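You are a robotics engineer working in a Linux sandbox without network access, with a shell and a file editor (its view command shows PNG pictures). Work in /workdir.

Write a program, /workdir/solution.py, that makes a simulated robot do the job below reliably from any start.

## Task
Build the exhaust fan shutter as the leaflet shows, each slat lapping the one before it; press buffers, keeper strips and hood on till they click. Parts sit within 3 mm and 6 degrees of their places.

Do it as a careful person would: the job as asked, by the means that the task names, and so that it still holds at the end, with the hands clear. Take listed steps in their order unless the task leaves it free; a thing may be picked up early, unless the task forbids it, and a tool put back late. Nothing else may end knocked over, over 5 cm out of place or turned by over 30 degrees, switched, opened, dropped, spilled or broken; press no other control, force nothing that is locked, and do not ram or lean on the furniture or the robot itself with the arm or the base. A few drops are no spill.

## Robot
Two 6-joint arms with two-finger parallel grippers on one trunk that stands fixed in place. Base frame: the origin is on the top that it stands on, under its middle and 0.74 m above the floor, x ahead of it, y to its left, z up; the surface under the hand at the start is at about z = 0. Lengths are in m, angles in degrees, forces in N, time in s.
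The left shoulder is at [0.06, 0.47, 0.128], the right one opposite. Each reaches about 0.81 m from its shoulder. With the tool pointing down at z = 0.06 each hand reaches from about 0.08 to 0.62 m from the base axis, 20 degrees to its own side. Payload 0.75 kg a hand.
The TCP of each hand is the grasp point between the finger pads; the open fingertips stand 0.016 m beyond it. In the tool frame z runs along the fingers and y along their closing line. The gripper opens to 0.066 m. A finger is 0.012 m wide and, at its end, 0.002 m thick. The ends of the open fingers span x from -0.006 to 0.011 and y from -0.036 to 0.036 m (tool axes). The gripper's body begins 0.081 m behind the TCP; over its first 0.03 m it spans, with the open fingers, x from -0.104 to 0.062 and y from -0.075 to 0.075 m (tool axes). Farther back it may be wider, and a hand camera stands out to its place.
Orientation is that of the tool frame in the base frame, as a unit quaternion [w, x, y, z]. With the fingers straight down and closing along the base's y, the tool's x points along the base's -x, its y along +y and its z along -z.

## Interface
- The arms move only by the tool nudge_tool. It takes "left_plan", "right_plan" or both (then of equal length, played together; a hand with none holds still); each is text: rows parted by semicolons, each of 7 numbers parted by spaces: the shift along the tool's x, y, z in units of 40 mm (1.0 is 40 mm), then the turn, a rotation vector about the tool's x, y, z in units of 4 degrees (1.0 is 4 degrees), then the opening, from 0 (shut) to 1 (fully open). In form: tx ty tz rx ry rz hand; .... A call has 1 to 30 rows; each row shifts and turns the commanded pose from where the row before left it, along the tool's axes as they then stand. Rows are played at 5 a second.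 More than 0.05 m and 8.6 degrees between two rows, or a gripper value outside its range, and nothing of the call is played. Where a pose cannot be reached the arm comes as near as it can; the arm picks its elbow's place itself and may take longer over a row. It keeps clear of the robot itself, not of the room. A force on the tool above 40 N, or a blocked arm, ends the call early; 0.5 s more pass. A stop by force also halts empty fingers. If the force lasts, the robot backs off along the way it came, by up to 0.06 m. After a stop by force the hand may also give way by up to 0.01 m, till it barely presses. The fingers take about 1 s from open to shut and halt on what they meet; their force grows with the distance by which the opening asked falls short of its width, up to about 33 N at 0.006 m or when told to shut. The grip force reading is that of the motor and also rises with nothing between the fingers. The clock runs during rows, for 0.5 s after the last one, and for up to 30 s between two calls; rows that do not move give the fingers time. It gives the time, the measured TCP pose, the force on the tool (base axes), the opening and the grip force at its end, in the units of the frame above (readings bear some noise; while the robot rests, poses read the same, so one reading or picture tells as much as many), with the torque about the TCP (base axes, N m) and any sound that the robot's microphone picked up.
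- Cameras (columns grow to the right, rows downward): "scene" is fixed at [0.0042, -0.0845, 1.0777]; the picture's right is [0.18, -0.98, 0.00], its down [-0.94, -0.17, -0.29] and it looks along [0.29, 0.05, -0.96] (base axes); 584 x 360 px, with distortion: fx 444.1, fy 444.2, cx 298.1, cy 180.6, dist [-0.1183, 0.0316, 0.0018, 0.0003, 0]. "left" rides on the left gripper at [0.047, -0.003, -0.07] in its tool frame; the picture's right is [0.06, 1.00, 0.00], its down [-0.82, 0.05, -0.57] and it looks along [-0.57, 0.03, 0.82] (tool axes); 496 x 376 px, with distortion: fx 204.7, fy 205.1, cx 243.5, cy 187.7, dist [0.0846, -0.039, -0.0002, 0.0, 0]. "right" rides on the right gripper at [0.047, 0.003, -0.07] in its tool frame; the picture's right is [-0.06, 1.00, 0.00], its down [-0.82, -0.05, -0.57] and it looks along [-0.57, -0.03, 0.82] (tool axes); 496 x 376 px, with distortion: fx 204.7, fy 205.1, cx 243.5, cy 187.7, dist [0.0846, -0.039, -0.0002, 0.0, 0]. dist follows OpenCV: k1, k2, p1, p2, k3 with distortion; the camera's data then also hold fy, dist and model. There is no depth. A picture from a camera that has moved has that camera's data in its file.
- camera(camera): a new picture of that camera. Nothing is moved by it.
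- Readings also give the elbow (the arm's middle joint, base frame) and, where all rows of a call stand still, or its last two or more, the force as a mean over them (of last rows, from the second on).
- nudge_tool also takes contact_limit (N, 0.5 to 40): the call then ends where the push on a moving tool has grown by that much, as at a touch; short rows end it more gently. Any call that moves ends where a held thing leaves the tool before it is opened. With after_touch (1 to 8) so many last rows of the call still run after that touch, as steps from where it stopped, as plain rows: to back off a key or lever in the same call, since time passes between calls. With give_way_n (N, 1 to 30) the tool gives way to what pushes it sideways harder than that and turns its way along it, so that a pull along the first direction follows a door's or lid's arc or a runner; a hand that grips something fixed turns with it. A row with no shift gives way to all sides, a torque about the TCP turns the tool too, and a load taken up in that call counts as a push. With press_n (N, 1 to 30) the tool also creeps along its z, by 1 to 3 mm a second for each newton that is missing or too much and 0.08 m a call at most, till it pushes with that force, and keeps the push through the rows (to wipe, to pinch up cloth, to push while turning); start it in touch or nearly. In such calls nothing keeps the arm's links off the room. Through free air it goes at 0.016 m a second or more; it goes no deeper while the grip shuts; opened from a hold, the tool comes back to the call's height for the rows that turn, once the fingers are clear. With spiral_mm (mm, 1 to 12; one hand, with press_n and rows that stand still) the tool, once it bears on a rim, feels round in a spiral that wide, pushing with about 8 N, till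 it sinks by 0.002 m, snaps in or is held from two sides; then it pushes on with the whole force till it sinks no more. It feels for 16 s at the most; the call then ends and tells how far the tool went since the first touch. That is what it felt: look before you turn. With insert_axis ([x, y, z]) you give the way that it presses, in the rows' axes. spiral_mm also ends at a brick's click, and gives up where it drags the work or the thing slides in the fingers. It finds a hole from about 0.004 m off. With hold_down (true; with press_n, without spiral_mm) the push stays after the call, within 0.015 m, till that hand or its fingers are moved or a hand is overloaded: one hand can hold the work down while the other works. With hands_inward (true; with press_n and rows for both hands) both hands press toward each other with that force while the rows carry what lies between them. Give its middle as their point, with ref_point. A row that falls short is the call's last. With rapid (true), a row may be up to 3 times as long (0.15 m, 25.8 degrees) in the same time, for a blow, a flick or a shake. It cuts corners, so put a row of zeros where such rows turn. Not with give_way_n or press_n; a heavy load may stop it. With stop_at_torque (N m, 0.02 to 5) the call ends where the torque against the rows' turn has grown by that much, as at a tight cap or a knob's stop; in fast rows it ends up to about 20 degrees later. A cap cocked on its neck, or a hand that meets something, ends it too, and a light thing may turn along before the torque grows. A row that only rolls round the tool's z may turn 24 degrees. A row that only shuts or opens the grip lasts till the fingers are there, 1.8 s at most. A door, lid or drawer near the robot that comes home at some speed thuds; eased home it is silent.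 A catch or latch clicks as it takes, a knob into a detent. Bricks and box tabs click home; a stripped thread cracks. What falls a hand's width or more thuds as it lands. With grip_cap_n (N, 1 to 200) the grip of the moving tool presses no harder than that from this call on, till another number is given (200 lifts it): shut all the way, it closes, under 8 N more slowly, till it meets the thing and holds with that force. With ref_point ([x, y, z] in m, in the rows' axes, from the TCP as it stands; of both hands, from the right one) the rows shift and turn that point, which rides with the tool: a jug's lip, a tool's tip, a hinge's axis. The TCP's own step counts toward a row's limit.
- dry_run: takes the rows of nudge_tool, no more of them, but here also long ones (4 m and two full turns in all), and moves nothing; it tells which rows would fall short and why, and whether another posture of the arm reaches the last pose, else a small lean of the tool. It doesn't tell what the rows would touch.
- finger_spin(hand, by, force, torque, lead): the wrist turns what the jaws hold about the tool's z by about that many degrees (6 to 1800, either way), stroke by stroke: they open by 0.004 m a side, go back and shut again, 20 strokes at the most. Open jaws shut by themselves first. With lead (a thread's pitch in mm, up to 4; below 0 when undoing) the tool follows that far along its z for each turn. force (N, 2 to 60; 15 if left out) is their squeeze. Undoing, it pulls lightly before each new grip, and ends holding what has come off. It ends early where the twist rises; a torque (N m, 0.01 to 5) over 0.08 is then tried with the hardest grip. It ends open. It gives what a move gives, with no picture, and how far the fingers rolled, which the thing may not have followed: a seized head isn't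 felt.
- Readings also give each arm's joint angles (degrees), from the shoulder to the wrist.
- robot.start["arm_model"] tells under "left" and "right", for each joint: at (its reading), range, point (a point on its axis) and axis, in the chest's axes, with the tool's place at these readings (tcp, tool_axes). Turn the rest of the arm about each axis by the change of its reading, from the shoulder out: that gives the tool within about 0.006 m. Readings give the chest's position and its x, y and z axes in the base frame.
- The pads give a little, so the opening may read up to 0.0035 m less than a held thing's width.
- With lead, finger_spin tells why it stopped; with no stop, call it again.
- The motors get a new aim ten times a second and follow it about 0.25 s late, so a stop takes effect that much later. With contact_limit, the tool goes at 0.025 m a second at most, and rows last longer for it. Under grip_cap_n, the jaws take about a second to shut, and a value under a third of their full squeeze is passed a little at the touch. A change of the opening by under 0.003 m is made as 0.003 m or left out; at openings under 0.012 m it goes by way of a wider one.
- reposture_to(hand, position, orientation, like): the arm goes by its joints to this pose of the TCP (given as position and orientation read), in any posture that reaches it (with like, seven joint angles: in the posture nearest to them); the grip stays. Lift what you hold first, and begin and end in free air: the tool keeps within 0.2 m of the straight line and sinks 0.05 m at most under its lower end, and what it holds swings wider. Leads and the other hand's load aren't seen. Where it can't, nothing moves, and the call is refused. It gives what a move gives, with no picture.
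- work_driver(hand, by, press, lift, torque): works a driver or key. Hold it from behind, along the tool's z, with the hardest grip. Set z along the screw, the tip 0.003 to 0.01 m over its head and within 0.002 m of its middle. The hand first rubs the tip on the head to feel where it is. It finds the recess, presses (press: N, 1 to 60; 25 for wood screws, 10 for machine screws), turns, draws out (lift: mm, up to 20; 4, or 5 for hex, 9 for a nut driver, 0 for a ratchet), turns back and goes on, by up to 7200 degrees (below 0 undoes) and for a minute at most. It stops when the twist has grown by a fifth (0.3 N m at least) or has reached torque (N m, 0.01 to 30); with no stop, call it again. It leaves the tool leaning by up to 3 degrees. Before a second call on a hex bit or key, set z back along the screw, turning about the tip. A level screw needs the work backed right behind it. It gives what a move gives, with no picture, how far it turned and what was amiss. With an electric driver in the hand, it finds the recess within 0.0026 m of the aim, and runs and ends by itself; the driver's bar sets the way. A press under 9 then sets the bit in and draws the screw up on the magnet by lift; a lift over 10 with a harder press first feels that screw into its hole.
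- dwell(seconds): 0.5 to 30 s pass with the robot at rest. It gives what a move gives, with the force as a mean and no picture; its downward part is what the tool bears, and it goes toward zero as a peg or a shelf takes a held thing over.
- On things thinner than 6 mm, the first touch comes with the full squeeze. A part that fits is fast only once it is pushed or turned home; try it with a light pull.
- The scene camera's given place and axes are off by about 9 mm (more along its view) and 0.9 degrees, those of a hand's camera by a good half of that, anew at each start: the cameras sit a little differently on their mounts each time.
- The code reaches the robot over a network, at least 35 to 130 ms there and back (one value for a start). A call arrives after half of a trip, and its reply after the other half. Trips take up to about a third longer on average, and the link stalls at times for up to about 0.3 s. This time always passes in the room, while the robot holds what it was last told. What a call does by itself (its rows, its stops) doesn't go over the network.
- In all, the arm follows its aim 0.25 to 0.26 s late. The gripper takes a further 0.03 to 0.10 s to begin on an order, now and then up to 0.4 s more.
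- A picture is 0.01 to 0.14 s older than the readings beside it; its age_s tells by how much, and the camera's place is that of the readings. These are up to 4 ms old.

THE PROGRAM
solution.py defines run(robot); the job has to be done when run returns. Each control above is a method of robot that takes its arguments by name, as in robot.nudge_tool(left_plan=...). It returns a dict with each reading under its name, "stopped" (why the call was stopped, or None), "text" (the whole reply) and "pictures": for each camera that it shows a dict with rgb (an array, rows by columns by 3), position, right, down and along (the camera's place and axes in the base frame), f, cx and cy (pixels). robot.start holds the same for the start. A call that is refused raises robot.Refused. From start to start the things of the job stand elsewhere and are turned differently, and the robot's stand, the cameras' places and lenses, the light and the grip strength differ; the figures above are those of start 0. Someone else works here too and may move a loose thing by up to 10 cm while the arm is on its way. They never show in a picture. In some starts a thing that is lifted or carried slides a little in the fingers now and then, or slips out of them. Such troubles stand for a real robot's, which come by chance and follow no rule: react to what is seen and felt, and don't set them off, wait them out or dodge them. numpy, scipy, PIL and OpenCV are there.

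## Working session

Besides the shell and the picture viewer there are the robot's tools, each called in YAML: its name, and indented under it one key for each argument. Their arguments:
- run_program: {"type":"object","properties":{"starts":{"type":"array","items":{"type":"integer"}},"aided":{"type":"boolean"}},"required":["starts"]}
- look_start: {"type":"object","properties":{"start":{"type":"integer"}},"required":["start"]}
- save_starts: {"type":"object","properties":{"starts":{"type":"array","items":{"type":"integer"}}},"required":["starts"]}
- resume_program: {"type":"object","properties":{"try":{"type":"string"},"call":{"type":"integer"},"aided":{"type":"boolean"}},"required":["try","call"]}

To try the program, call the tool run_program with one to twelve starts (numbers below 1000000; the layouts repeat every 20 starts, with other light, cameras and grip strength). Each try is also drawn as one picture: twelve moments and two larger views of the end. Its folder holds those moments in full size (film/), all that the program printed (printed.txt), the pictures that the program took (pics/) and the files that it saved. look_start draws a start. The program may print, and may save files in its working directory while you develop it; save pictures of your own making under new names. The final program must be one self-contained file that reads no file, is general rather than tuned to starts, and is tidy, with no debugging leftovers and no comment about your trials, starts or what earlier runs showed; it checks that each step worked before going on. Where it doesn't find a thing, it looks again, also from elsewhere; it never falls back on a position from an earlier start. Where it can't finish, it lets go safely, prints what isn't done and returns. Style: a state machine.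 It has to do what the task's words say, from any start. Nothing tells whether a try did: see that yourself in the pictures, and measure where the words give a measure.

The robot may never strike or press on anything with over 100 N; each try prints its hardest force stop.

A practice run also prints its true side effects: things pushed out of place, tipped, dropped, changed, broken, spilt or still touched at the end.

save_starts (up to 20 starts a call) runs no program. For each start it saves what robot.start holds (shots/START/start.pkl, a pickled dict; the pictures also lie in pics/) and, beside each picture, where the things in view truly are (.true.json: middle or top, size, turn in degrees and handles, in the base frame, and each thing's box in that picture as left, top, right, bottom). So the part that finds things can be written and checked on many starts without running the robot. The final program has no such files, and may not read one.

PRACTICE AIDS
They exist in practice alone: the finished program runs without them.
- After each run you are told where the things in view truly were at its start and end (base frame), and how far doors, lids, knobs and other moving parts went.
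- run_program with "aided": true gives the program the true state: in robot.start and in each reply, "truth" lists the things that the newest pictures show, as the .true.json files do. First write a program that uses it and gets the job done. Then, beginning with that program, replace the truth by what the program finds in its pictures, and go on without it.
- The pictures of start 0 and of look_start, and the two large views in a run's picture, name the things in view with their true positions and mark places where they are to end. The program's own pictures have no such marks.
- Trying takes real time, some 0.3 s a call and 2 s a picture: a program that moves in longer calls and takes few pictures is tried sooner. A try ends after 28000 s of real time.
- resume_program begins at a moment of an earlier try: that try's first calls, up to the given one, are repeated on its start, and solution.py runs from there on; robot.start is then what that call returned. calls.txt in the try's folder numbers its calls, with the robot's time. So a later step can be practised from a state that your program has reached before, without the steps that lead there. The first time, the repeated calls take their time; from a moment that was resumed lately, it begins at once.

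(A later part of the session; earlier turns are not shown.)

View /workdir/v/m.png

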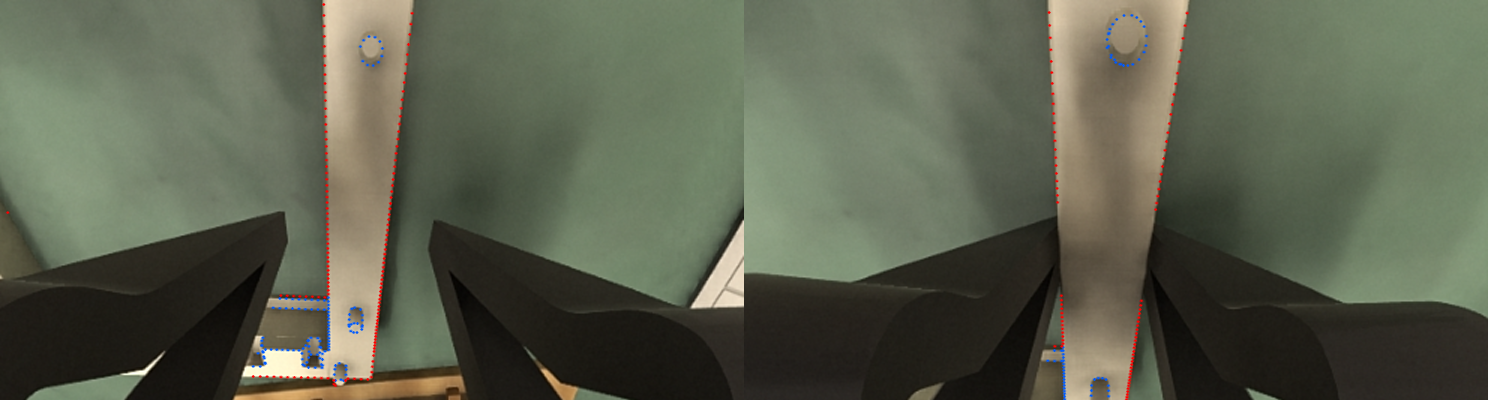

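```bash
cd /workdir; ls -la . src runs; wc -l src/*.py *.py; cat src/geom.py src/kin.py
```

```text
.:
total 544536
drwxr-xr-x  9 agent agent      4096 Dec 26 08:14 .
drwxr-xr-x 22 root  root       4096 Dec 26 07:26 ..
drwxr-xr-x  2 agent agent      4096 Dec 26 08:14 __pycache__
-rw-r--r--  1 agent agent       789 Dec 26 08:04 an_fric.py
-rw-r--r--  1 agent agent      3645 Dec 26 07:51 cal_finger.py
-rw-r--r--  1 agent agent      1680 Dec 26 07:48 cal_frame.py
-rw-r--r--  1 agent agent       392 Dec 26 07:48 cal_frame2.py
-rw-r--r--  1 agent agent       805 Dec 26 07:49 cal_frame3.py
-rw-r--r--  1 agent agent      2137 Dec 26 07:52 cal_parts.py
-rw-r--r--  1 agent agent       667 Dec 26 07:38 crop.py
-rw-r--r--  1 agent agent      2331 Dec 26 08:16 dev.py
-rw-r--r--  1 agent agent      3752 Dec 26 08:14 exp1.py
-rw-r--r--  1 agent agent      4602 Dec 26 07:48 fT.pkl
-rw-r--r--  1 agent agent      5399 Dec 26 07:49 fT2.pkl
-rw-r--r--  1 agent agent      5399 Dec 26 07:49 fT3.pkl
-rw-r--r--  1 agent agent      2265 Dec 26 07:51 fing.pkl
-rw-r--r--  1 agent agent      2215 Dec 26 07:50 kin0.py
-rw-r--r--  1 agent agent      2711 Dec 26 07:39 lib0.py
-rw-r--r--  1 agent agent      5498 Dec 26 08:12 models.py
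-rw-r--r--  1 agent agent       694 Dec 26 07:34 mont.py
-rw-r--r--  1 agent agent      7052 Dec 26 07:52 pT.pkl
drwxr-xr-x  2 agent agent      4096 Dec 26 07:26 pics
-rw-r--r--  1 agent agent 557435534 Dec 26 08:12 rec.pkl
drwxr-xr-x 11 agent agent      4096 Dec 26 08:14 runs
-rw-r--r--  1 agent agent       478 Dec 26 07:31 sheet.py
drwxr-xr-x 22 agent agent      4096 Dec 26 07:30 shots
-rw-r--r--  1 agent agent       134 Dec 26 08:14 solution.py
drwxr-xr-x  3 agent agent      4096 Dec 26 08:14 src
drwxr-xr-x  3 agent agent      4096 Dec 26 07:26 start0
-rw-r--r--  1 agent agent       673 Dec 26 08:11 t_b.py
-rw-r--r--  1 agent agent       625 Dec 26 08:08 t_fing.py
-rw-r--r--  1 agent agent      2257 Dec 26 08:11 t_world.py
drwxr-xr-x  2 agent agent      4096 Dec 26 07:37 v
-rw-r--r--  1 agent agent      9914 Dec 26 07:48 vis0.py

runs:
total 44
drwxr-xr-x 11 agent agent 4096 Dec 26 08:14 .
drwxr-xr-x  9 agent agent 4096 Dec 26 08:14 ..
drwxr-xr-x  3 agent agent 4096 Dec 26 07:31 002_start1
drwxr-xr-x  4 agent agent 4096 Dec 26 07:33 003_start0
drwxr-xr-x  4 agent agent 4096 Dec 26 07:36 004_start0
drwxr-xr-x  4 agent agent 4096 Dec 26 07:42 005_start7
drwxr-xr-x  4 agent agent 4096 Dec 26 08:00 006_start0
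drwxr-xr-x  4 agent agent 4096 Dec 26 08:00 006_start12
drwxr-xr-x  4 agent agent 4096 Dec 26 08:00 006_start7
drwxr-xr-x  4 agent agent 4096 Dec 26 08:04 007_start0
drwxr-xr-x  4 agent agent 4096 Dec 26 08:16 008_start7

src:
total 64
drwxr-xr-x 3 agent agent  4096 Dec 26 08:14 .
drwxr-xr-x 9 agent agent  4096 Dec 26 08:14 ..
drwxr-xr-x 2 agent agent  4096 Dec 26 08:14 __pycache__
-rw-r--r-- 1 agent agent  4595 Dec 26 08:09 body.py
-rw-r--r-- 1 agent agent  1084 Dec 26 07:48 geom.py
-rw-r--r-- 1 agent agent  7556 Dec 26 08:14 hand.py
-rw-r--r-- 1 agent agent  2345 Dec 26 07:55 kin.py
-rw-r--r-- 1 agent agent  2150 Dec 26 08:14 parts.py
-rw-r--r-- 1 agent agent  5271 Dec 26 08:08 shape.py
-rw-r--r-- 1 agent agent 10955 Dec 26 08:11 view.py
-rw-r--r-- 1 agent agent  3857 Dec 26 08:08 world.py
   98 src/body.py
   52 src/geom.py
  155 src/hand.py
   53 src/kin.py
   30 src/parts.py
   90 src/shape.py
  186 src/view.py
   83 src/world.py
   15 an_fric.py
   53 cal_finger.py
   22 cal_frame.py
    7 cal_frame2.py
   13 cal_frame3.py
   34 cal_parts.py
   14 crop.py
   52 dev.py
   59 exp1.py
   36 kin0.py
   50 lib0.py
   78 models.py
   14 mont.py
   12 sheet.py
    6 solution.py
   12 t_b.py
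   11 t_fing.py
   36 t_world.py
  167 vis0.py
 1438 total
import numpy as np
import cv2
from scipy.spatial.transform import Rotation

MM = 0.001
X, Y, Z = np.eye(3)


def unit(v):
    return v / np.linalg.norm(v, axis=-1, keepdims=True)


def rot(vector):
    return Rotation.from_rotvec(vector).as_matrix()


def turn(axis, degrees):
    return rot(np.radians(degrees) * np.asarray(axis, float))


def rotvec(R):
    return Rotation.from_matrix(R).as_rotvec()


def pose(R=None, p=(0, 0, 0)):
    T = np.eye(4)
    if R is not None:
        T[:3, :3] = R
    T[:3, 3] = p
    return T


def inv(T):
    return pose(T[:3, :3].T, -T[:3, :3].T @ T[:3, 3])


def apply(T, points):
    return np.asarray(points) @ T[:3, :3].T + T[:3, 3]


def nudged(T, d):
    """T shifted by d[:3] and turned by d[3:] about its own origin, both in the outer axes."""
    return pose(rot(d[3:]) @ T[:3, :3], T[:3, 3] + d[:3])


def gap(A, B):
    """The six numbers d for which nudged(B, d) is A."""
    return np.r_[A[:3, 3] - B[:3, 3], rotvec(A[:3, :3] @ B[:3, :3].T)]


def skew(v):
    return np.array([[0, -v[2], v[1]], [v[2], 0, -v[0]], [-v[1], v[0], 0]])
from src.geom import *

JOINTS = [0, 1, 3, 4, 5, 6]
DOWN = np.diag([-1.0, 1.0, -1.0])


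class Chain:
    """An arm's joints as the robot describes them. Angles are in radians."""

    def __init__(self, model, chest):
        self.zero = np.radians(model["at"])[JOINTS]
        self.range = np.radians(model["range"])[JOINTS]
        self.points = np.array(model["point"])[JOINTS] + chest
        self.axes = unit(np.array(model["axis"])[JOINTS])
        self.cross = np.array([skew(a) for a in self.axes])
        self.tool = pose(Rotation.from_matrix(np.array(model["tool_axes"]).T).as_matrix(), np.array(model["tcp"]) + chest)

    def links(self, q):
        """The tool's pose, and a point and the direction of each joint's axis."""
        R, p, points, axes = np.eye(3), np.zeros(3), [], []
        for angle, point, axis, K in zip(q - self.zero, self.points, self.axes, self.cross):
            points.append(R @ point + p)
            axes.append(R @ axis)
            R = R @ (np.eye(3) + np.sin(angle) * K + (1 - np.cos(angle)) * K @ K)
            p = points[-1] - R @ point
        return pose(R, p) @ self.tool, np.array(points), np.array(axes)

    def forward(self, q):
        return self.links(q)[0]

    def jacobian(self, q):
        T, points, axes = self.links(q)
        return np.c_[np.cross(axes, T[:3, 3] - points), axes].T

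    def inverse(self, T, q):
        """The joint angles near q that bring the tool to T, or None."""
        weight = np.array([1, 1, 1, 0.2, 0.2, 0.2])
        for _ in range(25):
            now, points, axes = self.links(q)
            miss = gap(T, now) * weight
            if np.abs(miss).max() < 1e-6:
                return q
            J = np.c_[np.cross(axes, now[:3, 3] - points), axes].T * weight[:, None]
            step = np.linalg.solve(J.T @ J + 1e-6 * np.eye(6), J.T @ miss)
            q = q + step * min(1, 0.5 / np.abs(step).max())
        return None

    def weight_torque(self, q):
        """The torque of the arm's own weight about each joint."""
        T, p, axes = self.links(q)
        masses = [(1, (p[1] + p[2]) / 2, 0.8), (2, (p[2] + p[3]) / 2, 0.35), (3, (p[3] + p[4]) / 2, 0.35),
                  (5, T[:3, 3] - 0.11 * T[:3, 2], 0.7)]
        return sum((np.arange(6) <= link) * (axes * np.cross(at - p, -9.81 * kg * Z)).sum(1) for link, at, kg in masses)
```

```bash
cd /workdir; cat src/shape.py src/view.py
```

```text
from src.geom import *
from types import SimpleNamespace


def prism(axis, low, high, profile, tint):
    """A convex profile, given in the two axes that follow `axis`, drawn out along it. Lengths are in mm."""
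    profile = np.array(profile, float)
    n = len(profile)
    corners = np.zeros((2 * n, 3))
    corners[:, [(axis + 1) % 3, (axis + 2) % 3]] = np.tile(profile, (2, 1))
    corners[:, axis] = np.repeat(sorted((low, high)), n)
    corners *= MM
    along, i = np.eye(3)[axis], np.arange(n)
    normals = unit(np.cross(corners[(i + 1) % n] - corners[i], along))
    normals *= np.sign(((corners[i] - corners.mean(0)) * normals).sum(1))[:, None]
    normals = np.vstack([normals, -along, along])
    edges = np.vstack([np.c_[i, (i + 1) % n, i, [n] * n], np.c_[n + i, n + (i + 1) % n, i, [n + 1] * n],
                       np.c_[i, n + i, i, (i - 1) % n]])
    return SimpleNamespace(corners=corners, normals=normals, levels=(corners @ normals.T).max(0), edges=edges, tint=tint)


def box(x0, x1, y0, y1, z0, z1, tint):
    return prism(2, z0, z1, [(x0, y0), (x1, y0), (x1, y1), (x0, y1)], tint)


def rod(axis, low, high, a, b, radius, tint, sides=12):
    angle = np.arange(sides) * 2 * np.pi / sides
    radius *= (1 + 1 / np.cos(np.pi / sides)) / 2
    return prism(axis, low, high, np.c_[a + radius * np.cos(angle), b + radius * np.sin(angle)], tint)


class Shape:
    """A thing's form as a union of convex solids, with what is needed to foretell its edges in a picture."""

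    def __init__(self, solids, spacing=4.0):
        self.spacing = spacing
        faces = max(len(s.levels) for s in solids)
        self.tint = solids[0].tint
        self.tints = np.array([s.tint for s in solids] + [""])
        self.normals = np.array([np.resize(s.normals, (faces, 3)) for s in solids])
        self.levels = np.array([np.resize(s.levels, faces) for s in solids])
        self.corners = np.vstack([s.corners for s in solids])
        self.low = np.array([s.corners.min(0) for s in solids])
        self.high = np.array([s.corners.max(0) for s in solids])
        self.heads, self.tails = (np.vstack([s.corners[s.edges[:, k]] for s in solids]) for k in (0, 1))
        self.faces = [np.vstack([s.normals[s.edges[:, k]] for s in solids]) for k in (2, 3)]
        self.owner = np.concatenate([[i] * len(s.edges) for i, s in enumerate(solids)])

    def cast(self, eye, rays, shrink=0.0):
        """For each ray: how far along it the shape is met, which solid is met, and the normal there."""
        with np.errstate(all="ignore"):
            a, b = (self.low + min(shrink, 0) - eye) / rays[:, None], (self.high - min(shrink, 0) - eye) / rays[:, None]
            ray, solid = np.nonzero(np.minimum(a, b).max(2) <= np.maximum(a, b).min(2))
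            slope = np.einsum("nkj,nj->nk", self.normals[solid], rays[ray])
            reach = (self.levels - shrink - self.normals @ eye)[solid] / slope
        enter = np.where(slope < 0, reach, -np.inf)
        face, enter, leave = enter.argmax(1), enter.max(1), np.where(slope >= 0, reach, np.inf).min(1)
        hits = np.nonzero((enter < leave) & (enter > 0))[0]
        hits = hits[np.argsort(-enter[hits])]
        depth, met, normal = np.full(len(rays), 9.0), np.full(len(rays), -1), np.zeros((len(rays), 3))
        depth[ray[hits]], met[ray[hits]] = enter[hits], solid[hits]
        normal[ray[hits]] = self.normals[solid[hits], face[hits]]
        return depth, met, normal

    def edges(self, eye, spacing):
        """Points on the edges that show from `eye`, about `spacing` radians apart.

        Returns the points, the way across each edge (one radian long, outward at a rim), and whether it is a rim:
        a place where the shape's own tint ends."""
        front = [((eye - self.heads) * n).sum(1) > 0 for n in self.faces]
        sharp = (self.faces[0] * self.faces[1]).sum(1) < 0.8
        edge = np.nonzero((front[0] != front[1]) | (front[0] & front[1] & sharp))[0]
        span, sight = self.tails - self.heads, (self.tails + self.heads) / 2 - eye
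        angle = (np.linalg.norm(np.cross(span, sight), axis=1) / (sight * sight).sum(1))[edge]
        count = np.floor(angle / spacing + edge * 0.618 % 1).astype(int)
        edge = np.repeat(edge, count)
        share = (np.arange(len(edge)) - np.repeat(np.cumsum(count) - count, count) + 0.5) / np.repeat(count, count)
        points = self.heads[edge] + span[edge] * share[:, None]
        rays = points - eye
        across = unit(np.cross(rays, span[edge])) * np.linalg.norm(rays, axis=1)[:, None]
        sides = [rays - 0.003 * across, rays + 0.003 * across]
        (depth0, met0, normal0), (depth1, met1, normal1) = (self.cast(eye, s) for s in sides)
        step = np.abs(((sides[0] * depth0[:, None] - sides[1] * depth1[:, None]) * normal0).sum(1)) > 1.2 * MM
        tint0, tint1 = self.tints[met0], self.tints[met1]
        shows = (self.cast(eye, rays, 0.05 * MM)[0] > 0.998) & ((met0 == self.owner[edge]) | (met1 == self.owner[edge]))
        shows &= ((normal0 * normal1).sum(1) < 0.8) | step | (tint0 != tint1)
        rim = (tint0 == self.tint) != (tint1 == self.tint)
        across[tint0 != self.tint] *= -1
        self.last = (edge[shows], share[shows])  #DEV
        return points[shows], across[shows], rim[shows]
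from src.shape import *
from scipy.linalg import eigh

MAT_COLOUR = np.array([105.0, 120.0, 98.0])


def ramp(x, zero, one):
    return np.clip((x - zero) / (one - zero), 0, 1)


def colour_gain(rgb):
    """The factors that bring a camera's colours to those in which the tints below are given."""
    pixels = cv2.blur(rgb, (3, 3))[::3, ::3].reshape(-1, 3) + 1.0
    red, blue = np.log(pixels[:, 0] / pixels[:, 1]), np.log(pixels[:, 2] / pixels[:, 1])
    mat = (red < -0.05) & (red > -0.28) & (blue < -0.05) & (blue > -0.35) & (pixels[:, 1] > 60)
    return MAT_COLOUR / np.median(pixels[mat], 0) if mat.sum() > 300 else np.ones(3)


def leverage(jac):
    """Weights, 1 on average, that let a few short edges count as much as many long ones."""
    weight = np.ones(len(jac))
    for _ in range(2):
        share = ((jac @ np.linalg.inv((jac.T * weight) @ jac / len(jac) + 0.5 * np.eye(6))) * jac).sum(1) + 1e-6
        weight = np.clip(weight * share / (weight * share).mean(), 0.2, 8)
    return weight / weight.mean()


class View:
    """One picture of a hand's camera. Points and poses here are in the camera's own axes."""

    def __init__(self, picture, gain):
        self.rgb = picture["rgb"]
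        self.focal = np.array([picture["f"], picture["fy"]])
        self.centre = np.array([picture["cx"], picture["cy"]]) - 0.5
        self.dist = np.array(picture["dist"], float)
        self.image = cv2.GaussianBlur((self.rgb * gain).astype(np.float32), (0, 0), 0.6)
        self.free = np.zeros(self.rgb.shape[:2], np.uint8)
        self.free[3:-3, 3:-3] = 1
        self.maps = {}

    def project(self, points):
        x, y = (points[..., k] / np.maximum(points[..., 2], 1e-4) for k in (0, 1))
        r2 = np.minimum(x * x + y * y, 2.8)
        k1, k2, p1, p2, k3 = self.dist
        gain = 1 + r2 * (k1 + r2 * (k2 + r2 * k3)) + 2 * p1 * np.clip(y, -2, 2) + 2 * p2 * np.clip(x, -2, 2)
        pixels = np.stack([x * gain + p2 * r2, y * gain + p1 * r2], -1) * self.focal + self.centre
        return np.where(points[..., 2:] > 0.005, np.clip(pixels, -5000, 5000), -5000)

    def rays(self, pixels):
        K = np.array([[self.focal[0], 0, self.centre[0]], [0, self.focal[1], self.centre[1]], [0, 0, 1]])
        flat = cv2.undistortPointsIter(np.array(pixels, float).reshape(-1, 1, 2), K, self.dist, None, None, (3, 30, 1e-9))
        return np.c_[flat[:, 0], np.ones(len(flat))]

    def hide_below(self, line):
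        pixels = self.project(line)
        far = 2000 * np.sign(line[0, 0])
        polygon = np.vstack([pixels, (pixels[-1, 0], 2000), (far, 2000), (far, pixels[0, 1])])
        cv2.fillPoly(self.free, [np.round(polygon).astype(np.int32)], 0)

    @staticmethod
    def read(image, pixels, method=cv2.INTER_LINEAR):
        if pixels.size == 0:
            return np.zeros(pixels.shape[:-1] + image.shape[2:])
        grid = pixels.astype(np.float32).reshape(len(pixels), -1, 2)
        return cv2.remap(image, grid, None, method).reshape(pixels.shape[:-1] + image.shape[2:])

    def shows(self, pixels):
        return self.read(self.free, pixels, cv2.INTER_NEAREST) > 0

    def tint(self, name, blur=0.0):
        """How well each pixel fits a tint, from 0 to 1."""
        if (name, blur) not in self.maps:
            r, g, b = np.moveaxis(self.image, 2, 0)
            red, blue = np.log((r + 8) / (g + 8)), np.log((b + 8) / (g + 8))
            if blur:
                found = cv2.GaussianBlur(self.tint(name), (0, 0), blur)
            elif name == "pale":
                found = ramp(red, -0.07, -0.02) * ramp(red, 0.19, 0.13) * ramp(g, 50, 75) * ramp(blue, -0.42, -0.32)
            elif name == "dark":
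                found = ramp(red, -0.10, -0.05) * ramp(red, 0.2, 0.13) * ramp(g, 170, 130) * ramp(blue, -0.22, -0.15)
            elif name == "black":
                found = ramp(g, 75, 50)
            elif name == "green":
                found = ramp(red, -0.24, -0.36)
            elif name == "red":
                found = ramp(red, 0.45, 0.75) * ramp(blue, -0.42, -0.3)
            else:
                found = ramp(red, 0.12, 0.18) * ramp(blue, -0.25, -0.33)
            self.maps[name, blur] = found.astype(np.float32)
        return self.maps[name, blur]

    def edges(self, shape, T, blockers, spacing):
        """The edge points of a shape at T that nothing hides, in the shape's own axes."""
        points, across, rim = shape.edges(inv(T)[:3, 3], spacing / self.focal[0])
        seen = self.shows(self.project(apply(T, points)))
        for other, place in blockers:
            eye = inv(place)[:3, 3]
            seen &= other.cast(eye, apply(inv(place) @ T, points) - eye, -0.7 * MM)[0] > 1
        return points[seen], across[seen] / self.focal[0], rim[seen]

    def search(self, shape, T, spread, blockers, rng):
        """A few shifts of T, drawn within the covariance `spread`, at which the rims part the tint from the rest."""
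        points, across, rim = self.edges(shape, T, blockers, shape.spacing)
        if rim.sum() < 8:
            return []
        root = np.linalg.cholesky(spread + 1e-12 * np.eye(6))
        jac = self.jacobian(T, points[rim], across[rim])[0] @ root
        picks = np.searchsorted(np.cumsum(leverage(jac)), (np.arange(90) + 0.5) / 90 * len(jac))
        points, across, jac = points[rim][picks] @ T[:3, :3].T, across[rim][picks] @ T[:3, :3].T, jac[picks]
        draws = rng.normal(size=(1500, 6)) * rng.uniform(0.3, 1.5, (1500, 1))
        for blur in (4.0, 3.0, 2.0, 1.2, 1.2):
            shifts = draws @ root.T
            turned = Rotation.from_rotvec(shifts[:, 3:]).as_matrix().transpose(0, 2, 1)
            inner, outer = (self.project((points + s * (blur + 0.5) * across) @ turned + (T[:3, 3] + shifts[:, None, :3]))
                            for s in (-1, 1))
            image = self.tint(shape.tint, blur * 0.7)
            contrast = (self.read(image, inner) - self.read(image, outer)) * (self.shows(inner) & self.shows(outer))
            best = np.argsort(0.006 * (draws ** 2).sum(1) - contrast.mean(1))
            kept = []
            for draw in draws[best[:150]]:
                if all(np.abs(jac @ (draw - other)).mean() > 0.7 * blur for other in kept) and len(kept) < 10:
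                    kept.append(draw)
            local = np.linalg.cholesky(np.linalg.inv(jac.T @ jac / len(jac) / (0.6 * blur) ** 2 + 6 * np.eye(6)))
            draws = np.vstack([kept] + [k + rng.normal(size=(n, 6)) @ local.T * rng.uniform(0.3, 1, (n, 1))
                                        for k, n in zip(kept, (200, 120, 80) + (40,) * 7)])
        return [root @ draw for draw in kept[:3]]

    def jacobian(self, T, points, across):
        """How each edge moves across itself (px) as T is nudged; also its pixels and its normals there."""
        at = apply(T, points)
        pixels = self.project(at)
        along = unit(self.project(at + 1e-4 * unit(np.cross(at, across @ T[:3, :3].T))) - pixels)
        normals = along[:, ::-1] * (1, -1)
        normals *= np.sign(((self.project(at + across @ T[:3, :3].T) - pixels) * normals).sum(1))[:, None]
        slope = np.stack([((self.project(at + 1e-5 * axis) - pixels) * normals).sum(1) / 1e-5 for axis in (X, Y, Z)], 1)
        return np.c_[slope, np.cross(at - T[:3, 3], slope)], pixels, normals

    def steps(self, pixels, normals, rim, tint, reach):
        """Where along each normal the colour makes a step, and how likely each step is the edge sought."""
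        offsets = np.arange(-reach - 1, reach + 1.01, 0.5)
        line = pixels[:, None] + normals[:, None] * offsets[:, None]
        colours = sum(self.read(self.image, line + k * normals[:, None, ::-1] * (1, -1), cv2.INTER_CUBIC) for k in (-1, 0, 1)) / 3
        slope = np.linalg.norm(colours[:, 2:] - colours[:, :-2], axis=2)
        before, here, after = slope[:, :-2], slope[:, 1:-1], slope[:, 2:]
        peak = (here > before) & (here >= after) & self.shows(line[:, 2:-2])
        where = offsets[2:-2] + peak * 0.25 * (before - after) / np.minimum(before - 2 * here + after, -1e-6)
        weight = peak * ramp(here / (colours[:, 2:-2].mean(2) + 40), 0.025, 0.11)
        inside = self.read(self.tint(tint), line[:, 2:-2] - 1.8 * normals[:, None])
        return where, weight * np.where(rim[:, None], 0.15 + 0.85 * inside, 1)

    def refine(self, shape, T0, spread, blockers, shift):
        """Pulls the shape's edges, from T0 nudged by `shift`, onto the picture's."""
        T, prior = nudged(T0, shift), np.linalg.inv(spread + 1e-12 * np.eye(6))
        scale = np.repeat([3 * MM, np.radians(3)], 3)
        for widths in ((2.5, 2.0, 1.5, 1.2), (1.2, 1.0, 0.8, 0.8)):
            points, across, rim = self.edges(shape, T, blockers, shape.spacing)
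            if len(points) < 8:
                return None
            jac, pixels, normals = self.jacobian(T, points, across)
            where, weight = self.steps(pixels, normals, rim, shape.tint, 2 * widths[0] + 1)
            worth = leverage(jac * scale) * np.where(rim, 1, 0.6)
            step, pull = np.zeros(6), prior @ gap(T0, T)
            for width in widths:
                like = weight * np.exp(-0.5 * ((where - (jac @ step)[:, None]) / width) ** 2)
                total = like.sum(1)
                found, trust = (like * where).sum(1) / (total + 1e-9), total / (total + 0.15)
                weighted = jac.T * trust * worth / max(1, len(jac) / 50) / (0.6 * width) ** 2
                step = np.linalg.solve(weighted @ jac + prior, weighted @ found + pull)
            alone = step + np.linalg.solve(weighted @ jac + 0.02 * prior, weighted @ (found - jac @ step))
            T, measured = nudged(T, step), nudged(T, alone)
        miss, worth = gap(T, T0), worth / worth.sum()
        close = np.minimum(1.15 * trust, 1) * np.exp(-0.5 * ((found - jac @ step) / 1.2) ** 2)
        inside = self.read(self.tint(shape.tint), pixels + normals * (jac @ step - 1.5)[:, None])
        slack = 0.3 * np.diag(scale ** -2)
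        weakest = eigh((jac.T * worth * close) @ jac + slack, (jac.T * worth) @ jac + slack, eigvals_only=True)[0]
        return SimpleNamespace(T=T, measured=measured, information=weighted @ jac, count=len(jac), match=worth @ close,
                               weakest=weakest, colour=(worth * rim) @ inside / (worth @ rim + 1e-9),
                               strain=np.sqrt(miss @ prior @ miss))

    def fit(self, shape, T, spread, blockers=()):
        """The pose near T, within the covariance `spread`, at which the shape best explains the picture; or None."""
        shifts = [np.zeros(6)]
        if np.sqrt(np.trace(spread[:3, :3]) + 0.08 ** 2 * np.trace(spread[3:, 3:])) / T[2, 3] * self.focal[0] > 2:
            shifts += self.search(shape, T, spread, blockers, np.random.default_rng(0))
        fits = [f for f in (self.refine(shape, T, spread, blockers, s) for s in shifts) if f]
        return max(fits, key=lambda f: 2 * f.match + f.weakest + f.colour - 0.01 * f.strain ** 2, default=None)
```

```bash
cd /workdir; cat src/body.py src/world.py src/parts.py
```

```text
from src.kin import *
from src.view import *

FULL_OPENING = 0.066
TIP = 0.016
# Spread of an arm's unknown errors: joint offsets, give under its weight, place of its base, place of its camera.
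ERROR_SPREAD = np.r_[np.radians([1.0, 1.5, 1.5, 3.0, 3.0, 3.0]), np.radians([0.3, 0.3, 1.0, 1.0]),
                     [3 * MM] * 3, np.radians([0.3] * 2), [1.2 * MM] * 3, np.radians([0.5] * 3)]


class Fingers:
    """The outline of the two open fingers in the tool's axes, in the manner of a Shape."""

    tint, spacing = "black", 4.0
    OUTLINE = np.array([(15.1, 14.4, -14), (8.8, 2.3, 16), (-0.95, 0, 16), (-17.65, 4.6, -30)]) * MM

    @classmethod
    def edges(cls, eye, spacing):
        share = np.linspace(0.07, 0.95, 16)[:, None]
        points, across = [], []
        for side in (-1, 1):
            outline = (cls.OUTLINE + Y * FULL_OPENING / 2) * (1, side, 1)
            for head, tail in (outline[:2], outline[2:]):
                points.append(head + (tail - head) * share)
                rays = points[-1] - eye
                across.append(side * unit(np.cross(rays, tail - head)) * np.linalg.norm(rays, axis=1)[:, None])
        return np.vstack(points), np.vstack(across), np.ones(4 * len(share), bool)

    @classmethod
    def covers(cls, opening):
        """For each finger, a line over its tip below which the camera sees nothing."""
        outline = np.array([(19, 50, -17), (18, 30, -17), (17, 14, -14), (14, 8, 2), (11, 2, 17.5), (9, -1, 17.5),
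                            (-2, -1, 17.5), (-10.3, 1.3, -6), (-18.7, 3.6, -30), (-27, 6, -54)]) * MM
        return [(outline + Y * opening / 2) * (1, side, 1) for side in (-1, 1)]


class Body:
    """Where an arm's fingers and camera truly are, given its readings."""

    def __init__(self, start, side):
        self.side = side
        self.chain = Chain(start["arm_model"][side], start["chest position"])
        self.gain = colour_gain(start["pictures"][side]["rgb"])
        self.told_mount = inv(self.read_pose(start)) @ self.told_camera(start["pictures"][side])
        self.mount = self.told_mount
        self.errors = np.zeros(len(ERROR_SPREAD))

    def read_pose(self, reply):
        w, x, y, z = reply[self.side + "_orientation"]
        return pose(Rotation.from_quat([x, y, z, w]).as_matrix(), reply[self.side + "_position"])

    @staticmethod
    def told_camera(picture):
        axes = np.c_[picture["right"], picture["down"], picture["along"]]
        return pose(Rotation.from_matrix(axes).as_matrix(), picture["position"])

    def joints(self, reply, T):
        """The joint angles of a reply, refined by the finer reading T of the tool's pose."""
        q = np.radians(reply[self.side + "_joint angles"])[JOINTS]
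        weight = np.repeat([1 / (0.1 * MM), 1 / np.radians(0.04)], 3)
        J, miss = self.chain.jacobian(q) * weight[:, None], gap(T, self.chain.forward(q)) * weight
        return q + np.linalg.solve(J.T @ J + np.eye(6) / np.radians(0.1) ** 2, J.T @ miss)

    def find_fingers(self, picture):
        """Learns from the open fingers in a picture how the camera sits on the hand."""
        view = View(picture, self.gain)
        found = view.fit(Fingers, inv(self.told_mount), np.diag(np.repeat([6 * MM, np.radians(0.3)], 3) ** 2))
        if found:
            self.mount = inv(found.T)
        return found

    def offsets(self, q, errors):
        return errors[:6] + np.r_[0, errors[6:10], 0] * (self.chain.weight_torque(q) - (0, 4.5 * self.up, 3 * self.up, 0, 0, 0))

    @property
    def up(self):
        return np.sign(self.chain.weight_torque(self.chain.zero)[1])

    def ends(self, errors):
        base = nudged(pose(p=self.chain.points[1]), np.r_[errors[10:15], 0]) @ pose(p=-self.chain.points[1])
        return base, nudged(np.eye(4), errors[15:])

    def tool(self, q, errors=None):
        errors = self.errors if errors is None else errors
        base, hand = self.ends(errors)
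        return base @ self.chain.forward(q + self.offsets(q, errors)) @ hand

    def camera(self, q, errors=None):
        return self.tool(q, errors) @ self.mount

    def view(self, picture, reply):
        view = View(picture, self.gain)
        view.body, view.q = self, self.joints(reply, self.told_camera(picture) @ inv(self.told_mount))
        for line in Fingers.covers(reply[self.side + "_gripper_width"]):
            view.hide_below(apply(inv(self.mount), line))
        camera = self.camera(view.q)
        view.slopes = np.array([gap(self.camera(view.q, self.errors + d), camera) for d in 1e-5 * np.eye(len(self.errors))]).T / 1e-5
        return view
from src.body import *
from scipy.linalg import block_diag

# What one picture's reckoned camera pose may be off by, however well the arm's errors are known.
VIEW_NOISE = np.diag(np.repeat([0.4 * MM, np.radians(0.12)], 3) ** 2)
SHAPE_NOISE = np.diag(np.repeat([0.3 * MM, np.radians(0.2)], 3) ** 2)


def spread(shift, height, tilt, yaw):
    """The covariance of a pose, from its uncertainties in mm and degrees."""
    return np.diag(np.r_[np.array([shift, shift, height]) * MM, np.radians([tilt, tilt, yaw])] ** 2)


def both(R):
    return np.kron(np.eye(2), R)


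class Place:
    """Where a thing stands for as long as nothing moves it."""

    def __init__(self, T, doubt):
        self.T, self.guess, self.doubt, self.cov, self.slot = T, T, doubt, doubt, None


class World:
    """Estimates the arms' errors and the places of things together, from all that the cameras have seen."""

    def __init__(self, bodies):
        self.bodies, self.places, self.sightings = bodies, [], []
        self.cov = np.diag(np.tile(ERROR_SPREAD, len(bodies)) ** 2)

    def columns(self, view):
        return len(ERROR_SPREAD) * self.bodies.index(view.body) + np.arange(len(ERROR_SPREAD))

    def model(self, view, place):
        """A place's pose in the camera's axes, its slopes by the arm's errors and by the place, and its noise."""
        camera = view.body.camera(view.q)
        into = both(camera[:3, :3].T)
        lever = np.eye(6)
        lever[:3, 3:] = -skew(place.T[:3, 3] - camera[:3, 3])
        return inv(camera) @ place.T, np.c_[-into @ lever @ view.slopes, into], into @ lever @ VIEW_NOISE @ lever.T @ into.T

    def expect(self, view, place):
        """A place's pose in the camera's axes, and the covariance of that."""
        T, slopes, noise = self.model(view, place)
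        columns = self.columns(view)
        if place.slot is None:
            cov = block_diag(self.cov[np.ix_(columns, columns)], place.doubt)
        else:
            columns = np.r_[columns, place.slot]
            cov = self.cov[np.ix_(columns, columns)]
        return T, slopes @ cov @ slopes.T + noise

    def add(self, view, place, fit):
        if place.slot is None:
            place.slot = len(self.bodies) * len(ERROR_SPREAD) + 6 * len(self.places) + np.arange(6)
            self.places.append(place)
        self.sightings.append((view, place, fit))
        self.solve()

    def solve(self):
        count = len(self.bodies) * len(ERROR_SPREAD)
        for turn_number in range(5):
            normal = block_diag(np.diag(np.tile(ERROR_SPREAD, len(self.bodies)) ** -2), *(np.linalg.inv(p.doubt) for p in self.places))
            pull = normal @ np.concatenate([-b.errors for b in self.bodies] + [gap(p.guess, p.T) for p in self.places])
            for view, place, fit in self.sightings:
                T, slopes, noise = self.model(view, place)
                miss = gap(fit.measured, T)
                weight = np.linalg.solve(fit.information @ (noise + SHAPE_NOISE) + np.eye(6), fit.information)
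                fit.chi = miss @ weight @ miss  #DEV
                if turn_number or fit is not self.sightings[-1][2]:
                    weight = weight / (1 + miss @ weight @ miss / 25)
                columns = np.r_[self.columns(view), place.slot]
                normal[np.ix_(columns, columns)] += slopes.T @ weight @ slopes
                pull[columns] += slopes.T @ weight @ miss
            self.cov = np.linalg.inv(normal)
            step = self.cov @ pull
            for body, part in zip(self.bodies, np.split(step[:count], len(self.bodies))):
                body.errors = body.errors + part
            for place in self.places:
                place.T, place.cov = nudged(place.T, step[place.slot]), self.cov[np.ix_(place.slot, place.slot)]
            if turn_number and np.abs(step).max() < 1e-3:
                break
from src.world import *

# The parts, in mm. Each has x along its length and z up; the frame has y from the sill to the head.
POCKETS = -46 + 28.05 * np.arange(5)


def frame_solids():
    solids = [box(-70.1, 70.1, -96, -70.3, 0, 17.8, "pale"), box(-70.1, 70.1, 74.2, 96, 0, 33, "pale")]
    for s in (-1, 1):
        solids += [box(82.3 * s, 90.1 * s, -96, 96, 0, 33, "pale"), box(90.1 * s, 106.1 * s, -96, 96, 0, 2.2, "pale"),
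                   box(70.1 * s, 82.3 * s, -96, 96, 0, 24.6, "pale"), box(63.3 * s, 70.1 * s, -70.3, 74.2, 0, 2.7, "pale")]
        starts = [[(-96, 33), (-96, 24.6)]] + [[(y + 4.9, 33), (y + 3, 28.6), (y + 3, 24.6)] for y in POCKETS]
        ends = [[(y - 3, 24.6), (y - 3, 28.6), (y - 4.9, 33)] for y in POCKETS] + [[(96, 24.6), (96, 33)]]
        solids += [prism(0, 70.1 * s, 82.3 * s, a + b, "pale") for a, b in zip(starts, ends)]
        solids += [rod(2, 33, 42.7, x * s, y, 2.75, "pale") for x, y in ((81, -80.1), (81, 80.1), (45, 86.2))]
        solids += [rod(2, 17.8, 25.5, 40 * s, -79.4, 2, "pale")] + [rod(2, 2.2, 2.3, 98.2 * s, y, 2.7, "black") for y in (-80, 80)]
    return solids


FRAME = Shape(frame_solids())
SCREEN = Shape([box(61.2 * s, 68.7 * s, -70.5, 70.5, 0, 3, "green") for s in (-1, 1)]
               + [box(-61.2, 61.2, 62.7 * s, 70.5 * s, 0, 3, "green") for s in (-1, 1)]
               + [box(-61, 61, -5.85, 5.85, 2, 16, "green"), box(-61.2, 61.2, -62.7, 62.7, 1.5, 2, "mesh")])
BUFFER = Shape([rod(2, 0, 12, 0, 0, 6, "red", 16)], 1.5)
SLAT = Shape([box(-68.6, 68.6, -18.3, 15.8, -2.6, -1.1, "pale"), box(-68.6, 68.6, -18.3, -16.8, -1.1, 7.1, "pale"),
              rod(0, -68.6, 68.6, 15.4, -4.4, 2.85, "pale")] + [rod(0, 68.6 * s, 80.5 * s, 15.4, -4.4, 2.2, "black") for s in (-1, 1)], 3.0)
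KEEPER = Shape([box(-88, 88, -9, 9, 0, 12, "dark")] + [rod(2, 12, 12.1, 80.1 * s, 0, 3.4, "black") for s in (-1, 1)], 3.0)
HOOD = Shape([box(-69, 69, -9, 9, 0, 9.7, "pale"), box(-69, 69, 5.7, 8.9, 9.7, 22.6, "pale"),
              prism(0, -69, 69, [(8.9, 22.6), (1.25, 36), (-1.95, 36), (5.7, 22.6)], "pale")]
             + [rod(2, 9.7, 9.8, 45 * s, 0, 3.35, "black") for s in (-1, 1)], 3.0)
```

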